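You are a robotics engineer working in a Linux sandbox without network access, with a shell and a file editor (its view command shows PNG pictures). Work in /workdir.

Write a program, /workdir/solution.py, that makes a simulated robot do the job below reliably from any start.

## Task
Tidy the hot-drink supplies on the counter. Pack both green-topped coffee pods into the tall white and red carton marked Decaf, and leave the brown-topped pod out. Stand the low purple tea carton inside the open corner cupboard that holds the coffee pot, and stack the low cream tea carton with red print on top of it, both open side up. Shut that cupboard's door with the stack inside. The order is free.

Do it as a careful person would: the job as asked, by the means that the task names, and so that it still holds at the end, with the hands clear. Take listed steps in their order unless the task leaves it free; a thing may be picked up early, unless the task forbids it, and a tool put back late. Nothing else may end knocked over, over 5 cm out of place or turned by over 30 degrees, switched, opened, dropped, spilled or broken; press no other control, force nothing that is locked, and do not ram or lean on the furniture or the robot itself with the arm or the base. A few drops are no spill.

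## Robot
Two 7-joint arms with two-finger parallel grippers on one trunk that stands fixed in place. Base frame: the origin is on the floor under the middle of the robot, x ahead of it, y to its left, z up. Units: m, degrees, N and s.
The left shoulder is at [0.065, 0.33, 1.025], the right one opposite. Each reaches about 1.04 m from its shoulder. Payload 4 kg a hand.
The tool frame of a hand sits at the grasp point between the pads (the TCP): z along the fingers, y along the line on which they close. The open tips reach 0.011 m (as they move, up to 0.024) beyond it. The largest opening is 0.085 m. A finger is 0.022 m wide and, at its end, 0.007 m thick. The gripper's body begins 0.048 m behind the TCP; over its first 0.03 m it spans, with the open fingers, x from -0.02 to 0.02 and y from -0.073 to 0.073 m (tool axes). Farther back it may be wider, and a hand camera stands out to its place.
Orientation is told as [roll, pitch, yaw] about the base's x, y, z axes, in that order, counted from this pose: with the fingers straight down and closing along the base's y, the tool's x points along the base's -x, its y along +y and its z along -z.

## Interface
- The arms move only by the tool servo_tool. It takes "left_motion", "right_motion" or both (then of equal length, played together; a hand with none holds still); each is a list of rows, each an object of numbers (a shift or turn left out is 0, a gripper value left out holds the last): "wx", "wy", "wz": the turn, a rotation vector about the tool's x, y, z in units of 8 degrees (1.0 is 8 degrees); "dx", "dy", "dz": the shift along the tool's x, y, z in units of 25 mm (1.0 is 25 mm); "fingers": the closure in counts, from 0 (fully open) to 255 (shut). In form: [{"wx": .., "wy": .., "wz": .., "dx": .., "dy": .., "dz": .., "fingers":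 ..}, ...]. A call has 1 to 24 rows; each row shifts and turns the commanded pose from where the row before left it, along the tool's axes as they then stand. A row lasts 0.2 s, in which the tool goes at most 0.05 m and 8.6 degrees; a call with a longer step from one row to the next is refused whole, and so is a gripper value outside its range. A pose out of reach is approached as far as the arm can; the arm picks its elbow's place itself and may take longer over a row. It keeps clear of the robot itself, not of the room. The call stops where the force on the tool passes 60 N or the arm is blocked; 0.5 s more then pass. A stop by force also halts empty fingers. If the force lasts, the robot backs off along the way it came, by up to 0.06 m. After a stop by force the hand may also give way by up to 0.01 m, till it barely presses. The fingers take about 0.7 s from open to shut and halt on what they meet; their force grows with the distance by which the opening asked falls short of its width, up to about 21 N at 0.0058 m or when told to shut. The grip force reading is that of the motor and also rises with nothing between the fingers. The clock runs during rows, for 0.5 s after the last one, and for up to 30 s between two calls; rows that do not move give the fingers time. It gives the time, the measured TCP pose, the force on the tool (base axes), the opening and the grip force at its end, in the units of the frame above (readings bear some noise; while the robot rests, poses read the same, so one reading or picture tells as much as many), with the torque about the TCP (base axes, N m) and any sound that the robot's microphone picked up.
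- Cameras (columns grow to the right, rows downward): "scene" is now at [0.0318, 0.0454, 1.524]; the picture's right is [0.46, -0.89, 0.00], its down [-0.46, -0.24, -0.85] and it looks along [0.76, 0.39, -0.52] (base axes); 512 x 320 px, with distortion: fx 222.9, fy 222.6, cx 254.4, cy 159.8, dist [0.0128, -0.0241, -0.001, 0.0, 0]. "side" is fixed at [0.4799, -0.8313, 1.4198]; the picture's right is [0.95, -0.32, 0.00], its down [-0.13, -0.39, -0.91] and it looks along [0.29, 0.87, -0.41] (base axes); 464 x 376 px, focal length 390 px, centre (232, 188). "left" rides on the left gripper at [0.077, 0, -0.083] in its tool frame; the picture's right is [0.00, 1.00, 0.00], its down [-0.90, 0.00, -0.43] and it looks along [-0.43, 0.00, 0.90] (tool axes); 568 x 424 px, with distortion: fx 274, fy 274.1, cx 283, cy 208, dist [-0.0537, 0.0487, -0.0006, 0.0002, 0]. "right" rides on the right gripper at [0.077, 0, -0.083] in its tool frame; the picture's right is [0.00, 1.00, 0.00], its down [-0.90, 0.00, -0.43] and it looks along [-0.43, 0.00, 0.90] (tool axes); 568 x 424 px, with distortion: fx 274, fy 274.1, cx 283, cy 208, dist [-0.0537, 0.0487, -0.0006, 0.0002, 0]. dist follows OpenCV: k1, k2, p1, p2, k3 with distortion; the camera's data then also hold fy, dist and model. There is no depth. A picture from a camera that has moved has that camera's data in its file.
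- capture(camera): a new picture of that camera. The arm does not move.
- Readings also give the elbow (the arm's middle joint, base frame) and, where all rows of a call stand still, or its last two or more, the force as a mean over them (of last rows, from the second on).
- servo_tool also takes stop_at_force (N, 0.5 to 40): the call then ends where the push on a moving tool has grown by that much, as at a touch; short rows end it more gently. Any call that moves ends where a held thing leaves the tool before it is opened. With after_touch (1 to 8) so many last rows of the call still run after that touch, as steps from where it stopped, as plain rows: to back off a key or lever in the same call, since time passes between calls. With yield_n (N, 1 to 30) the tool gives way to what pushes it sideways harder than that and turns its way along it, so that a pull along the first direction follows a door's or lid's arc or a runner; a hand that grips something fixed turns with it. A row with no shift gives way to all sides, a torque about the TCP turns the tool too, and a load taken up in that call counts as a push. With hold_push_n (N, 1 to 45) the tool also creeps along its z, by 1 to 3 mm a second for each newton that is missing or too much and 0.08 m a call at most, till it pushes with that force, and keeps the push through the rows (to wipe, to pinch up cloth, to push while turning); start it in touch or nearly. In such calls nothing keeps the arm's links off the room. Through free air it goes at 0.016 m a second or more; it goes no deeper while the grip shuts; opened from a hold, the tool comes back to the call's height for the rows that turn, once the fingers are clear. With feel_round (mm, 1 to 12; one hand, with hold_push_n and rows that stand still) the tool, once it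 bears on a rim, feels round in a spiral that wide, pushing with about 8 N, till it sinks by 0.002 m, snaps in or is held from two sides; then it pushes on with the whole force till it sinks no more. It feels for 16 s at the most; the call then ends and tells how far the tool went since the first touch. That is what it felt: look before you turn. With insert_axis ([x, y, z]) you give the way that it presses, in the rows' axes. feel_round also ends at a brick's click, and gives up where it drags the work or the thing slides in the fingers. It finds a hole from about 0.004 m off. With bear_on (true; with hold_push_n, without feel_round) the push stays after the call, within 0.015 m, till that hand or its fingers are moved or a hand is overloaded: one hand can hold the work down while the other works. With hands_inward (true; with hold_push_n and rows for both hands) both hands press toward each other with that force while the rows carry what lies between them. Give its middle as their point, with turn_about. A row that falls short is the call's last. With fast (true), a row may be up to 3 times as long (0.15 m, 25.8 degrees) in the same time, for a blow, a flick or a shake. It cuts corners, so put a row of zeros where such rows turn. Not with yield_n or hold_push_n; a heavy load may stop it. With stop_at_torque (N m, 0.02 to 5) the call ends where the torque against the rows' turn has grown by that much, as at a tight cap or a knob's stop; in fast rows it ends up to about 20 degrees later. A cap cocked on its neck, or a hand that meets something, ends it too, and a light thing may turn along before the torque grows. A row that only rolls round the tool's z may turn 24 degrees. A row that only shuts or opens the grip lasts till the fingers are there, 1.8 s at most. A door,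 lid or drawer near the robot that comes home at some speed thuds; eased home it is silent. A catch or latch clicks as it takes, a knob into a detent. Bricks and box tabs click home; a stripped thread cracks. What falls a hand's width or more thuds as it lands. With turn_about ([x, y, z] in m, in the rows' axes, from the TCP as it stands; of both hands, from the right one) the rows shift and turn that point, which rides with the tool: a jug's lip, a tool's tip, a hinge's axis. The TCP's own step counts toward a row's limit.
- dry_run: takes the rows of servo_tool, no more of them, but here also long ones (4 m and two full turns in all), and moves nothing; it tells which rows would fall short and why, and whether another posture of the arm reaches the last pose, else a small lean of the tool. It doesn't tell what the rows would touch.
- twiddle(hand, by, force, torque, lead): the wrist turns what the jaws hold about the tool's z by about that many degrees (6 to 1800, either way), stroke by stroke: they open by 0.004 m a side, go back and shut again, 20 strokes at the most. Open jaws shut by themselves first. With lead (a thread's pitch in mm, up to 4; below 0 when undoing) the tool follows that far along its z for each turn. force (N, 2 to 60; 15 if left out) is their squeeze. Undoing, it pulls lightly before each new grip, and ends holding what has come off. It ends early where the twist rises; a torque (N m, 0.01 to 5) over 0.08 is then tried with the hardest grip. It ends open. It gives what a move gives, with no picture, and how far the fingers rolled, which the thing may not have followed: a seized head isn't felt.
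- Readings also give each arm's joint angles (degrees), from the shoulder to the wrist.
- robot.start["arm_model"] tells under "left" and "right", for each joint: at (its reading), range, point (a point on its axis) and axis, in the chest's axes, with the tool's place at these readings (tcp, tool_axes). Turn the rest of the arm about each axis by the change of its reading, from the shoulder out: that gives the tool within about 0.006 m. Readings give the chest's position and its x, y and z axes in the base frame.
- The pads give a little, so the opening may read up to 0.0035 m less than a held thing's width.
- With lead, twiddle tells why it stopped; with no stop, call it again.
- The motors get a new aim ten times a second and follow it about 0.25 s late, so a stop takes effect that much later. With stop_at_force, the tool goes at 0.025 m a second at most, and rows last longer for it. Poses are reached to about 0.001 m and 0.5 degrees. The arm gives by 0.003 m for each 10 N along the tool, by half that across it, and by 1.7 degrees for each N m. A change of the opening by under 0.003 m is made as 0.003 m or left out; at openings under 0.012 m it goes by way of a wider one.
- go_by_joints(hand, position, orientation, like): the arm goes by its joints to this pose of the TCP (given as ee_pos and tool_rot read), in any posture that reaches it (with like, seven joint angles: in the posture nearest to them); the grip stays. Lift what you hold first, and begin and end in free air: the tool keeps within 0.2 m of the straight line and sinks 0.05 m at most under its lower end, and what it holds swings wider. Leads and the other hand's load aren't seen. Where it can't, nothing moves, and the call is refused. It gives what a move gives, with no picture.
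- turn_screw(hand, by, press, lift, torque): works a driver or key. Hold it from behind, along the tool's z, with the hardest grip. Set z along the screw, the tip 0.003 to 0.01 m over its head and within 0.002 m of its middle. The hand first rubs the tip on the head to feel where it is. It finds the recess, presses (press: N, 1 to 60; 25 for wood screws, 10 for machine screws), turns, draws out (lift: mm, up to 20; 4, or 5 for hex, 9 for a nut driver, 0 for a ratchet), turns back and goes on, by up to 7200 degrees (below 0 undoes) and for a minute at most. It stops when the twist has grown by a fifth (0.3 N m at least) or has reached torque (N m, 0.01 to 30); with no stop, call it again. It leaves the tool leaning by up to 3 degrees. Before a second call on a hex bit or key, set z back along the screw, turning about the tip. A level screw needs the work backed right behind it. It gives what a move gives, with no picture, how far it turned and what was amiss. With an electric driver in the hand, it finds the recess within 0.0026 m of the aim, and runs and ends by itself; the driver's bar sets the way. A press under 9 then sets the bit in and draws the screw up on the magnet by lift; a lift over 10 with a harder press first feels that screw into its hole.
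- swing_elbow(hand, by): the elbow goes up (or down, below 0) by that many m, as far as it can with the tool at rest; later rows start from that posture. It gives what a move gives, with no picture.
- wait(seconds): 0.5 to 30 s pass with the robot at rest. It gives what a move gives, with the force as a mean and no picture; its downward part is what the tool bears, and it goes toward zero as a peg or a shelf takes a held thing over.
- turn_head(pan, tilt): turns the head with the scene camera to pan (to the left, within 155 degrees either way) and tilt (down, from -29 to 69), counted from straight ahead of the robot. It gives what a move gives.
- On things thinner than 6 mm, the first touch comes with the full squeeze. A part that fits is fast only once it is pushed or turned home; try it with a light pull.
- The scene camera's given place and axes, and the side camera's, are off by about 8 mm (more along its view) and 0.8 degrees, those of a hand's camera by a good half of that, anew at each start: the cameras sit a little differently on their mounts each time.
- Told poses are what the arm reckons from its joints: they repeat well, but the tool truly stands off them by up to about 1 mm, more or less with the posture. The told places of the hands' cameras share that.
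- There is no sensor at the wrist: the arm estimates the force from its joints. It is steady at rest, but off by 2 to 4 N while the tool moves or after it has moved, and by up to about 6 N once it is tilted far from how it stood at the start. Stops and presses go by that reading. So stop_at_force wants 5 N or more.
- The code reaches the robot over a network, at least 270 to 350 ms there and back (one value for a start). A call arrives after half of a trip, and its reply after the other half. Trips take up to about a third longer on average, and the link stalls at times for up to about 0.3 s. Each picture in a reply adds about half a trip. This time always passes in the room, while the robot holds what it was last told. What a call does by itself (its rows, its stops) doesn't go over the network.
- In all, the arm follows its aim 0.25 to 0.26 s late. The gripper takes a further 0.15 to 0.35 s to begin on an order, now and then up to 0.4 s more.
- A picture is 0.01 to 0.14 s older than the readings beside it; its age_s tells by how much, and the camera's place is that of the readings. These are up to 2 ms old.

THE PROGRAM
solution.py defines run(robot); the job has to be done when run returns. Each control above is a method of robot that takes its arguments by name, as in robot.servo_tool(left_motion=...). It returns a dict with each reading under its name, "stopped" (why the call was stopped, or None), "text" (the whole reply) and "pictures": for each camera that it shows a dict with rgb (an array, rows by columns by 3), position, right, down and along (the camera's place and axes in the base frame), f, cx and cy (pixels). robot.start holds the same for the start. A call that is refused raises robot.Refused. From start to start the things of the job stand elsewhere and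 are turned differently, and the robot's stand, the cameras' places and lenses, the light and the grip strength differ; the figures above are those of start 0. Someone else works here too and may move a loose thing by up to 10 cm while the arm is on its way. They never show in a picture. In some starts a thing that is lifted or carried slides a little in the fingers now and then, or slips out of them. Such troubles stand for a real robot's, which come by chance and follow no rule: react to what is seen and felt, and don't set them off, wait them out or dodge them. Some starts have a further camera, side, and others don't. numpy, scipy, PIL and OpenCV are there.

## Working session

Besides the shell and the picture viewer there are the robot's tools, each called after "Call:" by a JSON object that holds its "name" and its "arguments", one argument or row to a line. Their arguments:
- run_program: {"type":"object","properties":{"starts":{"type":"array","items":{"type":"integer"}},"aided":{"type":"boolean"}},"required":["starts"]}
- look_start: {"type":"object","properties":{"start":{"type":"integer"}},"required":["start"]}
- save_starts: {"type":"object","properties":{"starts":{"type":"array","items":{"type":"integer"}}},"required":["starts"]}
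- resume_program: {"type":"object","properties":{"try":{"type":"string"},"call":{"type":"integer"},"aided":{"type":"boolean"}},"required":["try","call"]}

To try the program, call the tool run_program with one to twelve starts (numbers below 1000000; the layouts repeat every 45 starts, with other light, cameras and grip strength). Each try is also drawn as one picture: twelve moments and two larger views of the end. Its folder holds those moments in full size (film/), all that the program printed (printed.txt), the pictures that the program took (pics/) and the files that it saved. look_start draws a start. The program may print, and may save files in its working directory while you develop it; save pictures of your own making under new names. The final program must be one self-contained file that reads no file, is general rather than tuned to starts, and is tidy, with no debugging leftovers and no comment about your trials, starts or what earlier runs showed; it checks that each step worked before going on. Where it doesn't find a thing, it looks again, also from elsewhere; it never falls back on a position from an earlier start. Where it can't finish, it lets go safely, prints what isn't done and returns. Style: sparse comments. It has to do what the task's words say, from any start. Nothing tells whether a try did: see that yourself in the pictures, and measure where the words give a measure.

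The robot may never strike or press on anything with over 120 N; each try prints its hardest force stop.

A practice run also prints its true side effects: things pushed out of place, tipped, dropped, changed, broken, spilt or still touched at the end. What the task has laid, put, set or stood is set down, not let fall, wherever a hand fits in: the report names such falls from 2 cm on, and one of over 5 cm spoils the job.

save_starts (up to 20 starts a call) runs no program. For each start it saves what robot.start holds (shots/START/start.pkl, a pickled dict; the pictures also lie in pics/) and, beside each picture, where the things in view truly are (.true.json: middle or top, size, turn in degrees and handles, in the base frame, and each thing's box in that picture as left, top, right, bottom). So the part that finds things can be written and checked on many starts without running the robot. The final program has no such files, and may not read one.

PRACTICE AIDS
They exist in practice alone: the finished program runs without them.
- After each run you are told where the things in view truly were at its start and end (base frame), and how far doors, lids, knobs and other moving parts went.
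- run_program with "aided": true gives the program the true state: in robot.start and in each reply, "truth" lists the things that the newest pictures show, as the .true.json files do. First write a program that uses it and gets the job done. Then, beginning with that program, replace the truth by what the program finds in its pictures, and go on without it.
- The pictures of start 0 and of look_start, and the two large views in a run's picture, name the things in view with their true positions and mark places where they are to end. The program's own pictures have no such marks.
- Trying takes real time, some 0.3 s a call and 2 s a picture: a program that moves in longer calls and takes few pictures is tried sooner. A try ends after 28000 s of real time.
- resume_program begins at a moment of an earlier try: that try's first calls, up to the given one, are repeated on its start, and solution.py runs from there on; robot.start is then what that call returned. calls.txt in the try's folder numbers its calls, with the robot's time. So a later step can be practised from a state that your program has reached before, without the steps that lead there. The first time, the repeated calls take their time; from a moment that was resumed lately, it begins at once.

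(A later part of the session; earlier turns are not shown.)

```bash
cd /workdir; cat src/c3_finder.py src/d1_body.py src/d2_scene.py
```

```text
def stances(kind, tumbled):
    """The ways in which a thing can rest, each as its tilt, its middle's height and the headings to try."""
    if kind not in ("green", "brown"):
        size = DECAF_SIZE if kind == "decaf" else TEA_SIZE
        return [(np.eye(3), size[2] / 2, np.arange(0, 90 if kind == "decaf" else 180, 7.5))]
    if not tumbled:
        return [(np.eye(3), POD_SIZE[2] / 2, [0])]
    return [(turn((np.pi, 0, 0)), POD_SIZE[2] / 2, [0]), (turn((0, np.radians(80), 0)), 0.021, np.arange(0, 360, 15))]


def imprint(view, thing):
    """The edges that the view shows on the thing, laid onto its faces."""
    field, inside = EDGE_UNIT * view.edges(1.5), view.cover(thing.outline, 2)
    strength = np.hypot(field[..., 0], field[..., 1]) * inside * cv2.erode(view.clear, np.ones((5, 5)))
    crests = np.where(field[..., 0] > 0.1, cv2.dilate(strength, np.ones((1, 9))), cv2.dilate(strength, np.ones((9, 1))))
    rows, columns = np.nonzero((strength == crests) & (strength > 0.15))
    if len(rows) < 40:
        raise Failed(f"the {thing.name} cannot be made out between the fingers")
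    strongest = np.argsort(-strength[rows, columns])[:1200:4]
    rows, columns = rows[strongest], columns[strongest]
    across = np.arctan2(field[rows, columns, 1], field[rows, columns, 0]) / 2
    pixels, along = np.c_[columns, rows], 2 * np.c_[-np.sin(across), np.cos(across)]
    camera, half = thing.pose.inv() * view.pose, thing.size / 2 * (0.96, 0.9, 1)
    rays = view.sights(pixels) @ camera.R.T
    crossings = np.sort([(side * half - camera.p) / rays for side in (-1, 1)], 0)
    near, far = crossings[0].max(1), crossings[1].min(1)
    hollow = (abs(camera.p + near[:, None] * rays)[:, :2] < half[:2] - 0.009).all(1) & (not thing.is_pod)
    depth = np.where(hollow, far, near)[:, None]
    return Wire(zip(*(camera(view.sights(pixels + side * along) * depth) for side in (-1, 1))), 1)


def track(marks, view, tool, seat):
    """Where an imprinted thing now sits between the fingers, in which it can slide and pivot; and how well that fits."""
    fits = []
    for pivot in (0, 0.15, -0.15, 0.3, -0.3, 0.45, -0.45):
        pivoted = Pose((0, 0, 0), turn((0, pivot, 0))) * seat
        local = pivoted.inv()
        shifts, turns = (local.R * (0.004, 0.0015, 0.004)).T, (local.R * (0.015, 0.06, 0.015)).T
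        freedom = np.block([[shifts, np.zeros((3, 3))], [np.cross(local.p, turns), turns]])
        pose, score = marks.fit([view], tool * pivoted, freedom, count=200, trust=0.2)
        fits.append((tool.inv() * pose, score - (0.05 if pivot else 0)))
    return max(fits, key=lambda fit: fit[1])


class Finder:
    """Lays the things' shapes over pictures and judges how well they fit."""

    def __init__(self, room):
        self.room, self.granite = room, Granite(room)

    def unobstructed(self, thing, views, others, part=0.0):
        """The views that take in more than this part of the thing, with little in front of it."""
        blocks = self.room.blocks() + self.room.door_blocks() + [other.block() for other in others]
        points, share = thing.pose(SHAPES[thing.kind].walls[::5, :3]), np.linspace(0.1, 1, 50)[:, None]
        return [view for view in views for shown in [points[view.sees(points)]] if len(shown) > part * len(points)
                and (clearance(blocks, view.pose.p + share * (shown[:, None] - view.pose.p), 0) > -0.008).mean() > 0.4 + part / 2]

    def evidence(self, thing, views):
        """The length of its edges in sight, and the shares of them that fit, of its colour and of bare worktop."""
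        shape, pose = SHAPES[thing.kind], thing.pose
        found, shown = shape.match(views, pose.p[None], pose.R[None], 0.6).sum((1, 2))
        skin, tint = (shape.top, thing.kind) if thing.is_pod else (shape.walls, "purple")
        points, core = pose(skin[:, :3]), pose(0.7 * shape.walls[:, :3])
        tinted, bare = [], []
        for view in views:
            towards = view.pose.p - points
            facing = (towards * (skin[:, 3:] @ pose.R.T)).sum(1) > 0.15 * np.linalg.norm(towards, axis=1)
            tinted += list(view.at(view.colours[tint], view.project(points))[facing & view.sees(points)])
            bare += list(self.granite.bare(view, core)[view.sees(core)])
        return shown, found / (shown + 40), np.mean(tinted) if len(tinted) > 8 else None, np.sum(bare) / (len(bare) + 5)

    def merit(self, thing, views, expected):
        """Above zero if the pictures show the thing at its pose, below if they show that it is not there."""
        shown, fit, colour, bare = self.evidence(thing, views)
        outline = (fit * (shown + 40) - 0.16 * shown) / np.sqrt(shown + 150) - 8 * max(0, bare - 0.25)
        if colour is None:
            return outline
        tint = -20 * max(0, colour - 0.1) if thing.kind in ("cream", "decaf") else min(2.5, 12 * (colour - 0.3))
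        # Glare can bleach a thing, so a clear outline is enough where one was expected; nowhere else.
        if expected and outline > SURE:
            return outline + max(0, tint)
        return min(0, outline + tint) if tint < -2 else outline + tint

    def refit(self, thing, views, others, trust=0.0):
        """The thing where it fits best near its pose, with its merit."""
        views = self.unobstructed(thing, views, others)
        if not views:
            return thing, 0
        freedom = sliding(thing.pose, 0.005, 0 if thing.is_pod and abs(thing.pose.R[2, 2]) > 0.9 else 0.07)
        fitted = Thing(thing.kind, SHAPES[thing.kind].fit(views, thing.pose, freedom, trust=trust)[0])
        overlaps = clearance([other.block() for other in others], fitted.pose.p[None], 0) < 0.008
        return fitted, -9 if overlaps else self.merit(fitted, views, trust > 0)

    def spots(self, region):
        """Points on the worktop and on the cupboard's shelf, within a region (centre, radius) if one is given."""
        worktop = Grid(self.room.worktop, (-0.45, 0.58), (-0.73, 0.5), 0.007)
        outline = self.room.worktop(np.c_[WORKTOP_OUTLINE, np.zeros(len(WORKTOP_OUTLINE))])
        levels = [worktop.points(COUNTER_Z)[worktop.fill(outline)],
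                  Grid(self.room.cupboard, (0, 0.25), (-0.15, 0.15), 0.007).points(SHELF_Z).reshape(-1, 3)]
        return [points[np.linalg.norm((points - region[0])[:, :2], axis=1) < region[1]] if region else points for points in levels]

    def guesses(self, kind, views, others, spots, stance):
        """The likeliest poses among those that neither bare worktop nor another thing rules out."""
        shape, (tilt, height, headings) = SHAPES[kind], stance
        blocks = [other.block() for other in others]

        def solid(points):
            return ~np.any([self.granite.bare(view, points) for view in views], 0)

        spots = spots + height * UP
        spots = spots[solid(spots) & np.any([view.sees(spots) for view in views], 0) & (clearance(blocks, spots[:, None], 0) > 0.012)]
        core, ranked = 0.7 * shape.walls[::7, :3], []
        if tilt[2, 2] > 0.9:
            skin, tints = shape.top[::4, :3], [view.colours.get(kind) for view in views]
        else:
            skin, tints = core, [view.colours["white"].copy() for view in views]
            for (view, tint), other in itertools.product(zip(views, tints), others):
                tint[view.cover(other.outline, 2)] = 0
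        for R in turn(np.radians(headings)[:, None] * UP) @ tilt:
            p = spots[solid(spots[:, None] + core @ R.T).mean(1) > 0.7] if len(spots) else spots
            if len(p):
                found, shown = shape.match(views, p, np.tile(R, (len(p), 1, 1)), 3).sum(1)
                gain = found - 0.04 * shown
                if kind in ("green", "brown"):
                    gain += 60 * sum(view.at(tint, view.project(p[:, None] + skin @ R.T)).mean(1) for view, tint in zip(views, tints))
                ranked += [(gain[i], Pose(p[i], R)) for i in np.argsort(-gain)[:200]]
        kept = []
        for _, pose in sorted(ranked, key=lambda guess: -guess[0])[:600]:
            if len(kept) < 5 and all(shift > 0.02 or twist > 0.4 for shift, twist in map(pose.gap, kept)):
                kept.append(pose)
        return kept

    def search(self, kind, views, others, region=None, tumbled=False):
        """The best find of a thing of this kind, with its merit."""
        finds = [(None, 0)]
        for spots in self.spots(region):
            for stance in stances(kind, tumbled) if len(spots) and max(merit for _, merit in finds) < 3 * SURE else ():
                finds += [self.refit(Thing(kind, pose), views, others) for pose in self.guesses(kind, views, others, spots, stance)]
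        return max(finds, key=lambda find: find[1])


class Body:
    """The robot's controls, with the latest readings."""

    def __init__(self, robot):
        self.robot = robot
        self.readings = dict(robot.start)
        self.arms = {hand: Arm(robot.start, hand) for hand in HANDS}
        self.asked = dict.fromkeys(HANDS, FULL_OPENING)
        self.sounds = ""

    def call(self, control, **arguments):
        try:
            reply = getattr(self.robot, control)(**arguments)
        except self.robot.Refused as refusal:
            raise Failed(f"{refusal}; nothing moved") from None
        self.readings.update(reply)
        self.sounds += str(reply.get("heard") or "")
        return reply

    def pose(self, hand):
        turned = Rotation.from_euler("xyz", self.readings[hand + "_tool_rot"], degrees=True)
        return Pose(self.readings[hand + "_ee_pos"], turned.as_matrix() @ FINGERS_DOWN)

    def posture(self, hand):
        return np.radians(self.readings[hand + "_joint angles"])

    def opening(self, hand):
        return self.readings[hand + "_opening"]

    def grip_force(self, hand):
        return self.readings[hand + "_finger_force"]

    def follow(self, hand, poses, **options):
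        """One row to each pose; tells why the arm was stopped, if it was."""
        rows, last = [], self.pose(hand)
        for pose in poses:
            step = last.inv() * pose
            values = np.r_[step.p / 0.025, np.degrees(rotvec_of(step.R)) / 8]
            rows.append(dict(zip(("dx", "dy", "dz", "wx", "wy", "wz"), map(float, values))))
            last = pose
        for first in range(0, len(rows), 24):
            stopped = self.call("servo_tool", **{hand + "_motion": rows[first:first + 24]}, **options)["stopped"]
            if stopped:
                return stopped
        return None

    def glide(self, hand, goal, step=0.015, **options):
        return self.follow(hand, self.pose(hand).steps_to(goal, step, 0.08), **options)

    def swing(self, hand, q, splits=3):
        """Goes straight in joint space, in halves where the whole way is refused."""
        pose = self.arms[hand].pose(q)
        angles = Rotation.from_matrix(pose.R @ FINGERS_DOWN).as_euler("xyz", degrees=True)
        try:
            stopped = self.call("go_by_joints", hand=hand, position=pose.p.tolist(), orientation=angles.tolist(),
                                like=np.degrees(q).tolist())["stopped"]
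        except Failed as refusal:
            stopped = str(refusal)
        if stopped and "nothing moved" in stopped and splits:
            return self.swing(hand, (self.posture(hand) + q) / 2, splits - 1) or self.swing(hand, q, splits - 1)
        return stopped

    def set_jaws(self, hand, opening):
        if opening != self.asked[hand]:
            counts = np.interp(opening, (0, FULL_OPENING), (255, 0))
            self.call("servo_tool", **{hand + "_motion": [{"fingers": int(round(counts))}]})
            self.asked[hand] = opening


class Scene:
    """What the cameras have shown of the room and of the loose things in it."""

    def __init__(self, body):
        self.body, self.calibration = body, Calibration()
        self.room = self.finder = None
        self.things, self.unknown = [], []

    def views(self, pictures):
        body = self.body
        balls = np.vstack([body.arms[hand].balls(body.posture(hand), body.opening(hand)) for hand in HANDS])
        return [View(camera, picture, self.calibration.mount(camera), balls) for camera, picture in pictures.items()]

    def look(self, camera):
        view = self.views({camera: self.body.call("capture", camera=camera)["pictures"][camera]})[0]
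        if self.finder and sum(other.camera == camera for other in self.calibration.views) < 4:
            self.calibration.add([view], self.room)
        return view

    def locate_room(self, views):
        cupboard, score = fit_cupboard(views, guess_cupboard(views), 0.03)
        self.room = Room(cupboard)
        self.unknown = [block(self.room.worktop, (0, 0.6), (-0.73, 0.1), (0.8, 1.05))]
        return score > 0.13

    def settle_room(self, views):
        """Calibrates the cameras on these views and fits the furniture anew."""
        self.calibration.add([view for view in views if view.camera in HANDS], self.room)
        self.room = Room(fit_cupboard(self.calibration.views, [self.room.cupboard], 0.025)[0])
        self.finder = Finder(self.room)

    def lose(self, thing):
        """Keeps the arms away from where a thing may have fallen, until it is found again."""
        self.things = self.besides(thing)
        self.unknown.append(post((*thing.pose.p[:2], COUNTER_Z), 0.12, thing.size[2] + 0.005))

    def all(self, kind):
        return [thing for thing in self.things if thing.kind == kind]

    def find(self, kind):
        return next(iter(self.all(kind)), None)

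    def besides(self, thing):
        return [other for other in self.things if other is not thing]

    def on_shelf(self, carton):
        corners = self.room.cupboard.inv()(carton.outline)
        return corners[:, 0].min() > 0.008 and corners[:, 2].min() > SHELF_Z - 0.01

    @staticmethod
    def stacked(upper, lower):
        offset = lower.pose.inv() * upper.pose
        return (abs(offset.p - TEA_SIZE[2] * UP) < (0.02, 0.011, 0.01)).all() and abs(wrap(offset.yaw, np.pi)) < 0.15

    def seek(self, kind, views, others, region=None, tumbled=False):
        found, merit = self.finder.search(kind, views, others, region, tumbled)
        return found if merit > SURE else None

    def seek_stack(self, views):
        """Both tea cartons, if the cream one is seen on top of the purple one, most of which it then hides."""
        purple = self.find("purple")
        if purple:
            cream, merit = self.finder.refit(Thing("cream", purple.pose.shifted(TEA_SIZE[2] * UP)), views, [purple])
            if merit > 2 * SURE:
                return [purple, cream]
        return []

    def take_stock(self, views, pods_out):
        """Finds every thing afresh; pods_out is the number of green pods that should be lying about."""
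        self.finder.granite.learn(views)
        stack = self.seek_stack(views)
        fits = [self.finder.refit(thing, views, self.besides(thing))
                for thing in self.things if all(thing.kind != carton.kind for carton in stack)]
        self.things = stack + [thing for thing, merit in fits if merit > SURE]
        for kind, wanted in (("decaf", 1), ("purple", 1), ("cream", 1), ("brown", 1), ("green", 2)):
            for _ in range(wanted - len(self.all(kind))):
                found = self.seek(kind, views, self.things)
                if not found and kind == "green" and len(self.all(kind)) < pods_out and self.find("brown"):
                    found = self.seek(kind, views, self.things, tumbled=True)
                if not found:
                    break
                self.things.append(found)
        self.unknown = []

    def relocate(self, views, thing):
        """The pose at or near the known one at which the views show the thing best, and its merit."""
        others = self.besides(thing)
        found, merit = self.finder.refit(thing, views, others, 0.35)
        if merit < 3 * SURE:
            elsewhere, better = self.finder.search(thing.kind, views, others, (thing.pose.p, 0.14), not thing.upright)
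            if better > max(2 * SURE, merit + SURE):
                return elsewhere.pose, better
        return found.pose, merit

    def follow_up(self, views, thing, refine=True):
        """Checks a thing that the next step depends on; tells whether it has been moved."""
        pose, merit = self.relocate(views, thing)
        moved = pose.gap(thing.pose)[0] > 0.012
        if moved and merit < 2 * SURE:
            pose, moved = thing.pose, False
            merit = self.finder.merit(thing, self.finder.unobstructed(thing, views, self.besides(thing)), True)
        if merit < -0.3 * SURE:
            self.lose(thing)
            raise Failed(f"the {thing.name} is no longer where it was")
        if moved or refine and merit > SURE:
            thing.pose = pose
        return moved

    def watch(self, views, *skipped):
        """Tells whether any of the other things that are in plain sight has been moved."""
        moved = False
        for thing in self.things:
            plain = thing not in skipped and self.finder.unobstructed(thing, views, self.besides(thing), 0.5)
            if plain and self.finder.refit(thing, plain, self.besides(thing), 0.35)[1] < -0.3 * SURE:
                pose, merit = self.relocate(views, thing)
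                if merit > 2 * SURE:
                    thing.pose, moved = pose, True
        return moved

    def door_angle(self, views):
        """The angle at which the door's outer face fits the views best, or None if it fits nowhere."""
        angles = np.radians(np.arange(0, 100, 0.5))
        doors = [self.room.door(angle) for angle in angles]
        scores = door_wire().scores(views, np.array([door.p for door in doors]), np.array([door.R for door in doors]), 1.5)
        return angles[scores.argmax()] if scores.max() > 0.2 else None

    def stray_pod(self, views):
        """A green pod that lies on the Decaf carton's rim or next to it."""
        top = self.find("decaf").top
        on_rim, merit = max((self.finder.refit(Thing("green", Pose(top + z * UP, np.eye(3))), views, []) for z in (0.005, 0.02)),
                            key=lambda find: find[1])
        return on_rim if merit > 2.5 * SURE else self.seek("green", views, self.things, (top, 0.2))
```

```bash
cd /workdir; cat src/e_plan.py src/f_goals.py
```

```text
@dataclass
class Grip:
    tool: Pose
    jaws: float
    widths: tuple
    cost: float


@dataclass
class Way:
    """Poses to pass in straight legs; the postures at the first and the last, on the way there, and planned to follow."""
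    poses: list
    cost: float
    aim: object = None
    first: np.ndarray = None
    last: np.ndarray = None
    spaces: list = None
    margin: float = 0.0
    path: np.ndarray = None
    sequel: np.ndarray = None


@dataclass
class Hold:
    """The thing's pose in the tool's frame: as it was taken, as last seen, and as it will be once it stands level."""
    hand: str
    thing: Thing
    grip: Grip
    marks: Wire
    taken: Pose
    seen: Pose
    seat: Pose


@dataclass
class Stroke:
    """A push with shut fingers on the door's outer face: their height, pitch and slant at the open and at the shut door."""
    room: Room
    opened: np.ndarray
    shut: np.ndarray
    roll: float
    end: float

    def pose(self, angle, gap=0.0, radius=0.35):
        door = self.room.door(angle)
        height, pitch, slant = self.shut + (self.opened - self.shut) * angle / DOOR_OPEN
        R = aim(door.yaw + np.pi / 2 + slant, pitch, self.roll)
        tips = hand_balls(0)[-4:] * (1, 0, 1, 1) + (0, 0, 0, 0.002)
        reach = (tips[:, :3] @ R.T @ door.R[:, 1] + tips[:, 3]).max()
        return Pose(door((radius, DOOR_FACES[0] - reach - gap, height)), R)

    def approach(self, rest):
        """From the hand's rest round the door's free edge, if that is in the way, to before its outer face."""
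        angle = self.room.door_angle
        inward = np.clip(self.room.door().inv()(rest.p)[1] + 0.05, 0, 0.1)
        radius = DOOR_WIDTH + 0.05 if inward else 0.35
        return [rest, self.pose(angle, 0.045 - inward, radius), self.pose(angle, 0.045, radius), self.pose(angle, 0.045)]


def ahead_of(tool):
    """The level direction in which the hand faces."""
    return np.cross(UP, tool.R[:, 1]) / np.linalg.norm(tool.R[:2, 1])


def spun(pose, about, angle):
    R = turn(UP * angle)
    return Pose(about + R @ (pose.p - about), R @ pose.R)


def pick_poses(tool):
    """Stand-off, above the grip, the grip, lifted."""
    return [tool.shifted(0.075 * UP - 0.04 * ahead_of(tool)), tool.shifted(0.055 * UP), tool, tool.shifted(LIFT * UP)]


def pod_grips(pod, shoulder):
    """At the top of a pod that stands on either end; along or across one that lies."""
    facing, axis = bearing(pod.pose.p - shoulder), pod.pose.R[:, 2]
    if abs(axis[2]) > 0.7:
        swerves, height = np.radians(np.arange(-100, 101, 20)), 0.02
    else:
        swerves, height = wrap(bearing(axis) - facing + np.radians([0, 90, 180, 270])), 0.009
    grips = []
    for swerve, pitch in itertools.product(swerves, np.radians([88, 74, 60, 48, 38, 28, 20])):
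        R = aim(facing + swerve, pitch)
        grips.append(Grip(Pose(pod.pose.p + height * UP - 0.005 * R[:, 2], R), 0.078, (0.03, 0.052),
                          0.3 * abs(pitch - 1.0) + 0.1 * abs(swerve)))
    return grips


def width_grips(carton):
    """Across the carton near one end, with the palm just clear of its rim."""
    grips = []
    for end, pitch in itertools.product((0, np.pi), np.radians([25, 32, 39, 46, 55, 70, 88])):
        yaw, below = carton.pose.yaw + end, 0.027
        inward = min(0.07, (0.033 - below * np.sin(pitch)) / np.cos(pitch))
        at = carton.top - below * UP + (inward - TEA_SIZE[0] / 2) * heading(yaw)
        grips.append(Grip(Pose(at, aim(yaw, pitch)), FULL_OPENING, (0.05, 0.068), 0.5 * abs(pitch - 0.68)))
    return grips


def wall_grips(carton):
    """On an end wall, with one finger inside the carton."""
    grips = []
    for end, side, pitch in itertools.product((-1, 1), (-1, 1), np.radians([30, 45, 60, 80])):
        yaw = carton.pose.yaw + side * np.pi / 2
        below = np.interp(pitch, np.radians([30, 45, 80]), (-0.004, 0, 0.006))
        at = carton.top + end * 0.066 * heading(carton.pose.yaw) - below * UP - 0.004 * np.cos(pitch) * heading(yaw)
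        lean = turn(-0.09 * end * heading(carton.pose.yaw + np.pi / 2))
        grips.append(Grip(Pose(at, lean @ aim(yaw, pitch)), 0.04, (0.001, 0.008), 0.8 + 0.8 * abs(pitch - 1.0)))
    return grips


class Planner:
    """Chooses grips, postures and routes among the furniture and the things as they were last seen."""

    def __init__(self, body, scene):
        self.body, self.scene = body, scene
        self.rests, self.parkings, self.failed_grips = {}, {}, []

    def space(self, hand, jaws, without=(), load=(), door=None, actual=False):
        """Unless actual, the other arm is taken to have gone to its rest."""
        room, other = self.scene.room, other_hand(hand)
        arm = self.body.arms[other].blocks(self.body.posture(other) if actual else self.rests[other])
        furniture = np.array(room.blocks() + room.door_blocks(door))
        furniture[:, -1] += 0 if self.scene.finder else 0.015
        loose = [thing.block() for thing in self.scene.things if thing not in without] + self.scene.unknown
        return Space(self.body.arms[hand], [*furniture, *arm], loose, jaws, load)

    def firm_grips(self, thing, hand):
        return pod_grips(thing, self.body.arms[hand].shoulder) if thing.is_pod else width_grips(thing)

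    def any_grips(self, thing, hand):
        return self.firm_grips(thing, hand) + ([] if thing.is_pod else wall_grips(thing))

    def feasible(self, hand, ways, spaces, near, seeds=10, margin=0.004):
        """The ways that the arm can follow, cheapest first; spaces holds the room for each leg."""
        arm = self.body.arms[hand]
        first, index = arm.postures([way.poses[0] for way in ways], near, seeds) if ways else ((), ())
        if not len(first):
            return []
        q, least, strain = first, spaces[0].room(first), arm.strain(first)
        for leg, space in enumerate([None, *spaces][:len(ways[0].poses)]):
            if leg:
                q, room, tight = space.track(q, [[ways[i].poses[leg]] for i in index])
                least, strain = np.minimum(least, room), np.maximum(strain, tight)
            good = (least > margin) & (strain < 1.1)
            if not good.any():
                return []
            first, index, q, least, strain = first[good], index[good], q[good], least[good], strain[good]
        cost = 1.5 * strain + 40 * np.maximum(0, 0.02 - least) + 0.08 * abs(first - near).sum(1)
        found = [Way(ways[i].poses, ways[i].cost + c, ways[i].aim, a, b, spaces, margin)
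                 for i, c, a, b in zip(index, cost, first, q)]
        return sorted(found, key=lambda way: way.cost)

    def works_from(self, hand, way, q):
        """Whether the way can also be followed from this posture at its first pose."""
        found = self.feasible(hand, [way], way.spaces, q, 1, 0.6 * way.margin)
        return bool(found) and abs(found[0].first - q).max() < 0.1 and (way.sequel is None or abs(way.first - q).max() < 0.9)

    def choose_rests(self):
        for hand, side in zip(HANDS, (0.33, -0.42)):
            ways = [Way([Pose((x, side + y, z), aim(0, np.radians(pitch)))], abs(x - 0.31) + abs(y))
                    for x in (0.26, 0.31, 0.36) for y in (-0.06, 0, 0.06) for z in (1.25, 1.3) for pitch in (65, 85)]
            space = self.space(hand, FULL_OPENING, actual=True)
            found = self.feasible(hand, ways, [space], self.body.posture(hand), 6, 0.05)
            self.rests[hand] = found[0].first if found else self.body.posture(hand)
            self.parkings[hand] = found[:1]

    def viewpoints(self, hand, target, facing, distance, pitch):
        ways = []
        for swerve, dip, back in itertools.product((-0.6, -0.3, 0, 0.3, 0.6), (-0.25, 0, 0.25, 0.5), (0, 0.07, 0.14)):
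            R = aim(facing + swerve, pitch + dip)
            ways.append(Way([Pose(target - R @ ((distance + back) * SIGHT + CAMERA_AT), R)], 1.5 * abs(swerve) + abs(dip) + 2 * back))
        return self.feasible(hand, ways, [self.space(hand, FULL_OPENING)], self.body.posture(hand), 6, 0.04)

    def failures(self, grip):
        return sum(shift < 0.02 and twist < 0.2 for shift, twist in map(grip.tool.gap, self.failed_grips))

    def picks(self, hand, thing, grips):
        found = []
        for jaws in {grip.jaws for grip in grips}:
            ways = [Way(pick_poses(grip.tool), grip.cost + self.failures(grip), grip) for grip in grips if grip.jaws == jaws]
            found += self.feasible(hand, ways, [self.space(hand, jaws, [thing])] * 3, self.body.posture(hand))
        return sorted(found, key=lambda way: way.cost)

    def places(self, hand, thing, tool, goal, near, instead_of=None):
        """Ways to bring the thing, held by a tool at that pose, to the goal."""
        held, load = thing.pose.inv() * tool, thing.balls(tool)
        ways = [Way(goal.poses(spot * held), cost, spot) for spot, cost in goal.spots(thing)]
        bare = self.space(hand, goal.jaws, [thing, instead_of, goal.support])
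        ways = self.feasible(hand, ways, [self.space(hand, goal.jaws, [thing, instead_of], load), bare, bare], near, 6)
        for way in ways:
            way.cost += 0.6 * (abs(way.first - near).max() > 2.2)
        return sorted(ways, key=lambda way: way.cost)

    def carry(self, hand, thing, tool, q0, q1):
        """A route that keeps the thing upright and over the worktop, and low for as long as there is room."""
        arm, middle = self.body.arms[hand], tool.inv()(thing.pose.p)
        space = self.space(hand, FULL_OPENING, [thing], thing.balls(tool))

        def over(p, R):
            return self.scene.room.inset(p + R @ middle) > 0.01

        end, descent = arm.pose(q1), [q1]
        for pose in end.steps_to(end.shifted(min(0, arm.pose(q0).p[2] - end.p[2]) * UP), 0.015, 1):
            q, error = arm.solve(pose.p, pose.R, descent[-1], 4)
            if error[0] > 1e-3 or space.room(q)[0] < 0.015 or arm.strain(q)[0] > 0.9:
                break
            descent.append(q[0])
        for rise in [descent[::-1]] * (len(descent) > 3) + [[q1]]:
            path = space.route(q0, rise[0], 0.015, tool.R.T @ UP, over)
            if path is not None:
                return space, np.vstack([path, *rise])
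        return space, None

    def transfer(self, thing, grips_for, goal, tries=8):
        """The cheapest hand and pick from which the thing can also be brought to the goal."""
        options = [(way.cost, hand, way) for hand in HANDS if goal.within_reach(self.body.arms[hand])
                   for way in self.picks(hand, thing, grips_for(thing, hand))]
        plans, hopeless = [], set()
        for cost, hand, pick in sorted(options, key=lambda option: option[0]):
            tool = pick.aim.tool
            kind = (hand, round(tool.R[2, 2], 2), pick.aim.jaws, 0 if thing.is_pod else id(pick.aim))
            if kind in hopeless:
                continue
            if len(plans) >= tries or plans and cost > min(plan[0] for plan in plans):
                break
            places = self.places(hand, thing, tool, goal, pick.last)
            if not places:
                hopeless.add(kind)
            plans += [(cost + place.cost, hand, pick, place) for place in places[:1]]
        for cost, hand, pick, place in sorted(plans, key=lambda plan: plan[0]):
            pick.path = self.space(hand, pick.aim.jaws).route(self.body.posture(hand), pick.first, 0.02)
            if pick.path is not None and self.carry(hand, thing, pick.aim.tool, pick.last, place.first)[1] is not None:
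                pick.sequel = place.first
                return hand, pick
        return None

    def free_spots(self, thing, xs, ys, yaws):
        """Upright poses on the worktop that leave room round the thing."""
        room, others = self.scene.room, [other.block() for other in self.scene.besides(thing)]
        shape = Thing(thing.kind, Pose.flat(0, 0, 0)).balls(Pose.flat(0, 0, 0))
        spots = [room.worktop * Pose.flat(x, y, yaw, COUNTER_Z + thing.size[2] / 2) for x in xs for y in ys for yaw in yaws]
        gaps = clearance(others + room.door_blocks(), np.array([spot(shape[:, :3]) for spot in spots]), shape[:, 3])
        return [(spot, 5 * max(0, 0.1 - gap)) for spot, gap in zip(spots, gaps)
                if gap > 0.035 and room.inset(spot(shape[:, :3])).min() > 0.04]

    def refuges(self, thing):
        """Places to set down a held thing, the nearer the better."""
        here = self.scene.room.worktop.inv() * thing.pose
        spots = self.free_spots(thing, (here.p[0], 0.1, 0.17, 0.24), (here.p[1], *np.arange(-0.56, 0.2, 0.08)),
                                here.yaw + np.radians(np.arange(0, 180, 30)))
        return sorted(((spot, cost + np.linalg.norm(spot.p - thing.pose.p)) for spot, cost in spots), key=lambda s: s[1])[:60]

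    def stations(self, thing, goal):
        """Places on the worktop from which a hand can take the thing on to its goal."""
        standing = Thing(thing.kind, Pose.flat(*thing.pose.p[:2], 0, COUNTER_Z + thing.size[2] / 2))
        finishes = []
        for hand in HANDS:
            for grip in {round(grip.tool.R[2, 2], 2): grip for grip in self.firm_grips(standing, hand)}.values():
                places = self.places(hand, standing, grip.tool, goal, self.rests[hand], thing)
                finishes += [(grip.cost + place.cost, hand, grip, place.first) for place in places[:1]]
        if not finishes:
            return []
        _, hand, grip, near = min(finishes, key=lambda finish: finish[0])
        spots = self.free_spots(thing, (0.1, 0.17, 0.24), np.arange(-0.52, 0.06, 0.08), np.radians(np.arange(0, 360, 20)))
        ways = [Way(pick_poses(spot * standing.pose.inv() * grip.tool), cost, spot) for spot, cost in spots]
        best = {}
        for way in self.feasible(hand, ways, [self.space(hand, grip.jaws, [thing])] * 3, near, 3, 0.015):
            best.setdefault(id(way.aim), (way.aim, way.cost))
        return list(best.values())[:40]

    def stack_headings(self):
        """Headings for the lower carton that leave a hand room to set the upper one on it."""
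        cupboard, headings = self.scene.room.cupboard, []
        for swerve in np.radians([-24, -12, 0, 12, 24]):
            upper = Thing("cream", cupboard * Pose.flat(*STACK_SPOT, swerve, SHELF_Z + 1.5 * TEA_SIZE[2]))
            ways = [Way(OnShelf(self.scene, []).poses(grip.tool), 0) for grip in width_grips(upper)[:2]]
            if any(self.feasible(hand, ways, [self.space(hand, FULL_OPENING, self.scene.things)] * 3, self.rests[hand], 10, 0.012)
                   for hand in HANDS):
                headings.append(swerve)
        return headings or [0]

    def door_stroke(self):
        """The hand and way that push the door shut, or else a good part of the way."""
        room = self.scene.room
        opened = [np.array([wrist - 0.25 * np.sin(pitch), pitch, slant])
                  for wrist in (1.27, 1.3) for pitch in (0.35, 0.55, 0.75) for slant in (0.6, 1.2, 1.4)]
        shut = [np.array([1.12, pitch, slant]) for pitch in (0.3, 0.6) for slant in (-0.35, 0.1)]
        for end, hand in itertools.product((0, 0.45 * room.door_angle), HANDS):
            angles = np.linspace(room.door_angle, end, 2 + int((room.door_angle - end) / 0.15))
            strokes = [Stroke(room, *shape, end) for shape in itertools.product(opened, shut, (-1.57, -0.4, 0, 0.4, 0.8, 1.57))]
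            ways = [Way([*stroke.approach(self.body.pose(hand)), *map(stroke.pose, angles), stroke.pose(end, 0.06)],
                        0.2 * abs(stroke.shut[2]) + 0.1 * abs(stroke.roll), stroke) for stroke in strokes]
            spaces = [self.space(hand, 0, door=angle) for angle in [room.door_angle - 0.02] * 3 + [*(angles - 0.08), end - 0.08]]
            for space in spaces:
                space.elbow_room = 0.022
            for seeds in (1, 5):
                found = self.feasible(hand, ways, spaces, self.body.posture(hand), seeds, 0.006)
                if found:
                    return hand, found[0]
        raise Failed("there is no way to push the door")


class Goal:
    """Where a thing is to be let go. Its poses run: stand-off, above the spot, at it, hand withdrawn."""
    support, rests, hidden, exact, jaws, stand_off = None, True, False, False, FULL_OPENING, 0.02

    def __init__(self, scene, centre):
        self.scene, self.centre = scene, centre

    @property
    def frame(self):
        return self.support.pose if self.support else self.scene.room.cupboard

    def within_reach(self, arm):
        return np.linalg.norm(self.centre - arm.shoulder) < 1.1

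    def poses(self, tool):
        ahead = ahead_of(tool)
        return [tool.shifted(0.04 * UP - self.stand_off * ahead), tool.shifted(0.028 * UP), tool,
                tool.shifted(0.065 * UP - 0.02 * ahead)]


class IntoDecaf(Goal):
    rests, jaws, stand_off = False, 0.062, 0.11

    def __init__(self, scene):
        self.support = scene.find("decaf")
        super().__init__(scene, self.support.top)

    def spots(self, pod):
        return [(Pose(self.support.top + 0.002 * UP, turn(UP * yaw) @ pod.pose.R), 0)
                for yaw in np.radians(np.arange(0, 360, 20))]

    def poses(self, tool):
        fingers, ahead = hand_balls(POD_SIZE[0])[-4:], ahead_of(tool)
        tool = tool.shifted(max(0, self.centre[2] + 0.003 - (tool(fingers[:, :3])[:, 2] - fingers[:, 3]).min()) * UP)
        return [tool.shifted(0.06 * UP - self.stand_off * ahead), tool.shifted(0.045 * UP), tool,
                tool.shifted(0.06 * UP - 0.02 * ahead)]


class OnShelf(Goal):
    exact, stand_off = True, 0.19

    def __init__(self, scene, headings):
        super().__init__(scene, scene.room.cupboard((*STACK_SPOT, SHELF_Z + TEA_SIZE[2] / 2)))
        self.headings = headings

    def spots(self, carton):
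        return [(Pose(self.centre, self.scene.room.cupboard.R @ turn(UP * (swerve + end))), abs(swerve))
                for swerve in self.headings for end in (0, np.pi)]


class OnPurple(Goal):
    hidden, exact, stand_off = True, True, 0.19

    def __init__(self, scene):
        self.support = scene.find("purple")
        super().__init__(scene, self.support.top)

    def spots(self, carton):
        return [(self.support.pose * Pose.flat(0, 0, end, TEA_SIZE[2]), 0) for end in (0, np.pi)]


class OnWorktop(Goal):
    def __init__(self, scene, choices):
        super().__init__(scene, choices[0][0].p)
        self.choices = choices

    def within_reach(self, arm):
        return True

    def spots(self, thing):
        turns = np.radians((0, 90, 180, 270) if thing.is_pod else (0, 180))
        tilt = thing.pose.R if thing.is_pod else np.eye(3)
        return [(Pose(spot.p, spot.R @ turn(UP * angle) @ tilt), cost) for spot, cost in self.choices for angle in turns]
```

```bash
cd /workdir; cat src/g_job.py
```

```text
class Mover:
    """Takes the arms from place to place, and their cameras to where they can see."""

    def __init__(self, body, scene, planner):
        self.body, self.scene, self.planner = body, scene, planner

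    def travel(self, hand, way, space, path, by_joints):
        """Leads the hand along the path if the arm can trail after it, else goes joint by joint."""
        body, trace = self.body, space.arm.trace(path, 0.022, 0.09)
        end, least, strain = space.track(path[:1], [trace])
        wanted, stopped = min(0.02, space.room(path).min() - 0.004), None
        if not by_joints and least[0] > wanted and strain[0] < 1 and self.planner.works_from(hand, way, end[0]):
            stopped = body.follow(hand, trace)
        else:
            for q in space.corners(path):
                stopped = body.swing(hand, q)
                if stopped or abs(body.posture(hand) - q).max() > 0.25:
                    break
        if stopped and "nothing moved" not in stopped:
            raise Failed(f"the {hand} arm was {stopped}")
        return self.planner.works_from(hand, way, body.posture(hand))

    def glide(self, hand, goal, step=0.015):
        stopped = self.body.glide(hand, goal, step)
        if stopped:
            raise Failed(f"the {hand} hand was {stopped}")

    def touch(self, hand, goal, force, step=0.005):
        """Goes toward the goal until something is in the way; tells how far short of it that was."""
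        if self.body.glide(hand, goal, step, stop_at_force=force) is None:
            return None
        return self.body.pose(hand).gap(goal)[0]

    def reach(self, hand, ways):
        """Takes the empty hand to the start of the first way that it can get to."""
        space, tries = self.planner.space(hand, self.body.opening(hand), actual=True), 0
        for way, margin in itertools.product(ways[:4], (0.03, 0.02, 0.012, 0.012)):
            path = space.route(self.body.posture(hand), way.first, margin)
            if path is None and margin < 0.02 and not tries:
                path = way.path
            if path is not None:
                if self.travel(hand, way, space, path, tries % 2):
                    return way
                tries += 1
        raise Failed(f"there is no free way for the {hand} arm")

    def rise(self, hand):
        """Takes the hand up and back from whatever lies round it."""
        tool, q = self.body.pose(hand), self.body.posture(hand)[None]
        space = self.planner.space(hand, self.body.opening(hand), actual=True)
        space.loose = []
        for up, back in ((0.1, 0.03), (0.065, 0.08), (0.035, 0.12)):
            legs = [tool.shifted(up * UP), tool.shifted(up * UP - back * ahead_of(tool))]
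            if space.track(q, [legs])[1][0] > min(0.005, space.room(q)[0] - 0.003):
                for leg in legs:
                    self.body.glide(hand, leg)
                return

    def park(self, hand):
        planner = self.planner
        if planner.parkings[hand] and abs(self.body.posture(hand) - planner.rests[hand]).max() > 0.05:
            self.reach(hand, planner.parkings[hand])
            planner.rests[hand] = self.body.posture(hand)

    def view(self, target, facing, pitch, distance=0.4):
        """A picture of the target, taken as nearly from the given direction as an arm can."""
        options = [(ways[0].cost, hand, ways) for hand in HANDS
                   for ways in [self.planner.viewpoints(hand, target, facing, distance, np.radians(pitch))] if ways]
        for _, hand, ways in sorted(options, key=lambda option: option[0]):
            try:
                self.park(other_hand(hand))
                self.reach(hand, ways)
            except Failed as failure:
                print(failure)
                continue
            self.body.set_jaws(hand, FULL_OPENING)
            return [self.scene.look(hand)]
        return []

    def survey(self, stations):
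        worktop = self.scene.room.worktop
        return [view for x, y, z, swerve, pitch in stations
                for view in self.view(worktop((x, y, COUNTER_Z + z)), worktop.yaw + np.radians(swerve), pitch)]

    def view_cupboard(self):
        cupboard = self.scene.room.cupboard
        return [view for swerve, x in ((25, 0.03), (-5, 0.0))
                for view in self.view(cupboard((x, -0.04, 0.99)), cupboard.yaw + np.radians(swerve), 15)]


class Handler(Mover):
    """Picks things up and sets them down."""
    held = None

    def squeeze(self, hand, grip):
        """Shuts the jaws in small steps, so that they hold firmly without crushing."""
        body, (narrowest, widest) = self.body, grip.widths
        if widest < 0.012:
            return body.set_jaws(hand, 0)
        body.set_jaws(hand, min(widest, body.asked[hand]))
        # Jaws that are set to just the thing's width press hard, so the first step goes well past it.
        for opening in np.arange(min(widest - 0.0073, body.asked[hand] - 0.0034), narrowest - 0.008, -0.0034):
            body.set_jaws(hand, opening)
            if body.grip_force(hand) > 9 and body.opening(hand) > opening + 0.002:
                return

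    def holds(self, hand, grip):
        return self.body.grip_force(hand) > 2.5 and grip.widths[0] < self.body.opening(hand) < grip.widths[1]

    def disturbed(self, hand, thing, refine):
        planned, views = thing.pose, [self.scene.look(hand)]
        return self.scene.follow_up(views, thing, refine) | self.scene.watch(views, thing) or planned.gap(thing.pose)[1] > 0.15

    def pick(self, hand, thing, way):
        """Takes hold of the thing and lifts it; gives up without a touch if things are not where they were."""
        body, scene, grip = self.body, self.scene, way.aim
        seat = grip.tool.inv() * thing.pose
        body.set_jaws(hand, grip.jaws)
        self.reach(hand, [way])
        if self.disturbed(hand, thing, True):
            return False
        stand_off, above, tool, lifted = pick_poses(thing.pose * seat.inv())
        self.glide(hand, above)
        try:
            if self.disturbed(hand, thing, False):
                self.glide(hand, stand_off)
                return False
            if self.touch(hand, tool, 10) is not None:
                raise Failed(f"the fingers met something on their way to the {thing.name}")
            view = scene.look(hand)
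            if scene.follow_up([view], thing, False):
                raise Failed(f"the {thing.name} is not between the fingers")
            marks, seat = imprint(view, thing), body.pose(hand).inv() * thing.pose
            self.squeeze(hand, grip)
            if not self.holds(hand, grip):
                raise Failed(f"the jaws did not close properly on the {thing.name}")
        except Failed:
            body.set_jaws(hand, grip.jaws)
            self.rise(hand)
            raise
        self.held = Hold(hand, thing, grip, marks, seat, seat, seat)
        self.glide(hand, lifted, 0.01)
        return True

    def open_up(self):
        """Opens the jaws on a thing whose place is no longer sure."""
        held, self.held = self.held, None
        self.body.set_jaws(held.hand, held.grip.jaws)
        self.scene.lose(held.thing)

    def check_hold(self, strict=False):
        """Updates where the held thing sits between the fingers; gives the picture with it blanked out."""
        held, body = self.held, self.body
        hand, thing = held.hand, held.thing
        tool = body.pose(hand)
        thing.pose = tool * held.seat
        if not self.holds(hand, held.grip):
            self.open_up()
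            raise Failed(f"the {thing.name} has slipped out of the fingers")
        if body.grip_force(hand) < 8:
            self.squeeze(hand, held.grip)
        view = self.scene.look(hand)
        seen, score = track(held.marks, view, tool, held.seen)
        if score > 0.13:
            held.seen, pose = seen, tool * seen
            level = turn(np.cross(pose.R[:, 2], thing.pose.R[:, 2]))
            thing.pose = Pose(pose.p, thing.pose.R) if thing.is_pod else Pose(tool.p + level @ (pose.p - tool.p), level @ pose.R)
            held.seat = tool.inv() * thing.pose
        slid, tilted = held.taken.gap(held.seat)[0] > 0.018, held.taken.gap(held.seen)[1] > 0.16
        if strict and (slid or tilted or score < 0.1):
            raise Failed(f"the {thing.name} has shifted in the fingers")
        view.hide((tool * held.seen)(SHAPES[thing.kind].points))
        return [view]

    def bring(self, goal, planned=None):
        """Carries the held thing to the goal's stand-off."""
        body, hand, thing, tries = self.body, self.held.hand, self.held.thing, 0
        for way in (way for near in (planned, body.posture(hand)) if near is not None
                    for way in self.planner.places(hand, thing, body.pose(hand), goal, near)[:3]):
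            thing.pose = body.pose(hand) * self.held.seat
            space, path = self.planner.carry(hand, thing, body.pose(hand), body.posture(hand), way.first)
            if path is not None:
                if self.travel(hand, way, space, path, tries % 2):
                    return way
                tries += 1
        raise Failed(f"there is no way to carry the {thing.name}")

    def glance(self):
        """Turns the hand aside for a picture past the carton that it holds."""
        hand, thing = self.held.hand, self.held.thing
        tool = self.body.pose(hand)
        space = self.planner.space(hand, FULL_OPENING, [thing], thing.balls(tool))
        for angle in np.radians((-28, 28, -18, 18)):
            aside = spun(tool, tool.p, angle)
            if space.track(self.body.posture(hand)[None], [[aside]])[1][0] > 0.01:
                self.glide(hand, aside)
                views = self.check_hold(True)
                self.glide(hand, tool)
                return views
        return []

    def descend(self, hand, tool, beyond):
        """Lowers the hand until something bears it; tells how far above the tool's pose, or None if nothing did."""
        for force in (5, 8):
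            short = self.touch(hand, tool.shifted(-beyond * UP), force, 0.004)
            if short is None or short < beyond + 0.004:
                break
        return None if short is None else short - beyond

    def line_up(self, goal, planned):
        """Brings the held thing before its goal; gives the spot for it, unless things have moved meanwhile."""
        scene, thing = self.scene, self.held.thing
        way, before = self.bring(goal, planned), goal.frame
        views = self.check_hold(goal.exact) + (self.glance() if goal.hidden else [])
        moved = scene.watch(views, thing, goal.support)
        if goal.support:
            scene.follow_up(views, goal.support)
        spot = goal.frame * before.inv() * way.aim
        shift, twist = way.poses[2].gap(goal.poses(spot * self.held.seat.inv())[2])
        return spot if not moved and shift < 0.015 and twist < 0.15 else None

    def lower(self, goal, spot):
        """Takes the held thing down to its spot; tells whether it is there, and otherwise backs off."""
        held, scene, down = self.held, self.scene, False
        hand, thing = held.hand, held.thing
        stand_off, above, tool, _ = goal.poses(spot * held.seat.inv())
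        try:
            self.glide(hand, above, 0.012)
            views = self.check_hold()
            if goal.support and not goal.hidden and scene.follow_up(views, goal.support, False):
                return False
            stand_off, above, tool, _ = goal.poses(spot * held.seat.inv())
            self.glide(hand, above)
            short = self.descend(hand, tool, 0.03 if goal.rests else 0)
            if short is None and goal.rests and self.holds(hand, held.grip):
                raise Failed(f"nothing bears the {thing.name}")
            if short is not None and short > (0.02 if goal.rests else 0.008):
                raise Failed(f"the {thing.name} met something before it was down")
            down = goal.rests or not scene.follow_up(self.check_hold(), goal.support, False)
            return down
        finally:
            if not down:
                if self.held and not self.holds(hand, held.grip):
                    self.open_up()
                for pose in (above.shifted(0.012 * UP), stand_off):
                    self.body.glide(hand, pose, 0.012)

    def place(self, goal, planned):
        held = self.held
        self.scene.watch(self.check_hold(goal.exact), held.thing)
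        for attempt in range(5):
            spot = self.line_up(goal, None if attempt else planned)
            if spot and self.lower(goal, spot):
                break
            if not self.held:
                raise Failed(f"the {held.thing.name} has slipped out of the fingers")
        else:
            raise Failed(f"the {held.thing.name} could not be lined up")
        stand_off, _, _, clear = goal.poses(spot * held.seat.inv())
        held.thing.pose, self.held = spot, None
        self.body.set_jaws(held.hand, held.grip.jaws if goal.rests else goal.jaws)
        self.glide(held.hand, clear)
        self.glide(held.hand, Pose(np.r_[stand_off.p[:2], clear.p[2]], clear.R))

    def let_go(self):
        """Sets down whatever is still held, on free worktop, and takes the hand away."""
        if self.held is None:
            return
        held, body = self.held, self.body
        hand, thing = held.hand, held.thing
        thing.pose = body.pose(hand) * held.seat
        try:
            if self.holds(hand, held.grip):
                self.glide(hand, self.bring(OnWorktop(self.scene, self.planner.refuges(thing))).poses[1], 0.012)
        except Failed as failure:
            print(failure)
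        thing.pose = body.pose(hand) * held.seat
        if self.holds(hand, held.grip):
            self.descend(hand, body.pose(hand).shifted((COUNTER_Z + thing.size[2] / 2 - thing.pose.p[2]) * UP), 0.03)
        self.open_up()
        self.rise(hand)


class Job(Handler):
    def __init__(self, robot):
        body = Body(robot)
        scene = Scene(body)
        super().__init__(body, scene, Planner(body, scene))
        self.packed, self.shut = 0, False

    def get_bearings(self):
        """Finds the furniture and calibrates the cameras; gives the pictures of the worktop and the cupboard."""
        body, scene = self.body, self.scene
        views = scene.views({camera: picture for camera, picture in body.robot.start["pictures"].items() if camera != "side"})
        for angle in (0.5, -1.0, None):
            if scene.locate_room(views):
                break
            if angle is None:
                raise Failed("the cupboard could not be found")
            for hand in HANDS:
                self.glide(hand, spun(body.pose(hand), body.pose(hand).p, angle))
                views.append(scene.look(hand))
        self.planner.choose_rests()
        around = self.survey(STATIONS)
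        scene.settle_room(views + around)
        inside = self.view_cupboard()
        scene.settle_room(inside)
        return around + inside

    def missing(self):
        scene = self.scene
        return ([kind + " carton" for kind in ("purple", "cream", "decaf") if not scene.find(kind)]
                + ["green pod"] * (2 - self.packed - len(scene.all("green"))))

    def take_stock(self, views):
        self.scene.take_stock(views, 2 - self.packed)
        if self.missing() or not self.scene.find("brown"):
            self.scene.take_stock(views + self.survey(MORE_STATIONS), 2 - self.packed)
        self.packed = min(self.packed, 2 - len(self.scene.all("green")))

    def stack_stands(self):
        purple, cream = self.scene.find("purple"), self.scene.find("cream")
        return purple and cream and self.scene.on_shelf(purple) and self.scene.on_shelf(cream) and self.scene.stacked(cream, purple)

    def left_to_do(self):
        """The things that are not yet where they belong, each with its goal if that is ready."""
        scene = self.scene
        todo = [(pod, IntoDecaf(scene)) for pod in scene.all("green") if scene.find("decaf")]
        purple, cream = scene.find("purple"), scene.find("cream")
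        if purple and not scene.on_shelf(purple):
            if cream and cream.pose.p[2] > purple.top[2]:
                return todo + [(cream, None)]
            return todo + [(purple, OnShelf(scene, self.planner.stack_headings()))] + ([(cream, None)] if cream else [])
        return todo + ([(cream, OnPurple(scene))] if purple and cream and not self.stack_stands() else [])

    def next_move(self, todo):
        """A move straight to a goal, or else to a place from which the goal can be reached."""
        planner = self.planner
        for thing, goal in todo:
            plan = goal and planner.transfer(thing, planner.firm_grips, goal)
            if plan:
                return thing, goal, plan
        for thing, goal in todo:
            stations = planner.stations(thing, goal or OnShelf(self.scene, [0]))
            plan = stations and planner.transfer(thing, planner.any_grips, OnWorktop(self.scene, stations))
            if plan:
                return thing, OnWorktop(self.scene, stations), plan
        return None

    def move(self, thing, goal, plan):
        scene, (hand, way) = self.scene, plan
        self.park(other_hand(hand))
        try:
            if not self.pick(hand, thing, way):
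                return
        except Failed:
            self.planner.failed_grips.append(way.aim.tool)
            raise
        self.place(goal, way.sequel)
        views = [scene.look(hand)]
        if goal.rests:
            scene.follow_up(views, thing)
            return
        scene.things.remove(thing)
        self.packed += 1
        stray = scene.stray_pod(views)
        if stray:
            scene.things.append(stray)
            self.packed -= 1
        scene.follow_up(views, goal.support)

    def tidy(self):
        self.take_stock(self.get_bearings())
        checked, dead_ends = True, 0
        for _ in range(36):
            todo = self.left_to_do()
            if checked and not todo:
                break
            move = self.next_move(todo)
            if move:
                checked = False
                try:
                    self.move(*move)
                    continue
                except Failed as failure:
                    print(failure)
                    self.let_go()
            elif todo:
                dead_ends += 1
                if dead_ends > 3:
                    break
            self.take_stock(self.survey(STATIONS) + self.view_cupboard())
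            checked = True
        if self.stack_stands():
            self.shut_door()

    def push_door(self):
        body, room = self.body, self.scene.room
        for hand in HANDS:
            self.park(hand)
        hand, way = self.planner.door_stroke()
        stroke, start = way.aim, room.door_angle
        body.set_jaws(hand, 0)
        self.reach(hand, [way])
        for leg in (1, 2, 3):
            if body.glide(hand, way.poses[leg], 0.012):
                for pose in way.poses[leg - 1::-1]:
                    body.glide(hand, pose)
                raise Failed("the hand could not get round the door")
        self.glide(hand, stroke.pose(start, 0.012), 0.008)
        body.sounds = ""
        stopped = body.follow(hand, map(stroke.pose, np.arange(start, max(stroke.end, np.radians(7)), -np.radians(1.5))))
        for force in (12, 24, 42) if stroke.end == 0 and not stopped else ():
            if "click" not in body.sounds:
                self.touch(hand, stroke.pose(0, -0.025), force, 0.003)
        room.door_angle = min(np.linspace(0, start, 100), key=lambda angle: stroke.pose(angle).gap(body.pose(hand))[0])
        body.glide(hand, stroke.pose(room.door_angle, 0.06))

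    def shut_door(self):
        room = self.scene.room
        for _ in range(5):
            try:
                self.push_door()
            except Failed as failure:
                print(failure)
            pushed = room.door_angle
            views = self.view(room.cupboard((0, -0.04, 0.99)), room.cupboard.yaw + 0.2, 15)
            seen = self.scene.door_angle(views) if views else pushed
            room.door_angle = seen if seen is not None else pushed if pushed > 0.6 else DOOR_OPEN
            self.shut = max(pushed, room.door_angle) < 0.05
            if self.shut:
                return

    def finish(self):
        """Clears the hands and says what is not done."""
        try:
            self.let_go()
            for hand in self.planner.rests:
                self.park(hand)
        except Failed as failure:
            print(failure)
        undone = [f"the {name} was not found" for name in self.missing()]
        undone += ["a green pod is not in the Decaf carton"] * (2 - self.packed)
        undone += [] if self.stack_stands() else ["the tea cartons are not stacked in the cupboard"]
        undone += [] if self.shut else ["the cupboard's door is not shut"]
        print("Not done: " + "; ".join(undone) if undone else "Done.")


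def run(robot):
    job = Job(robot)
    try:
        job.tidy()
    except Exception as failure:
        print(failure)
    job.finish()
```

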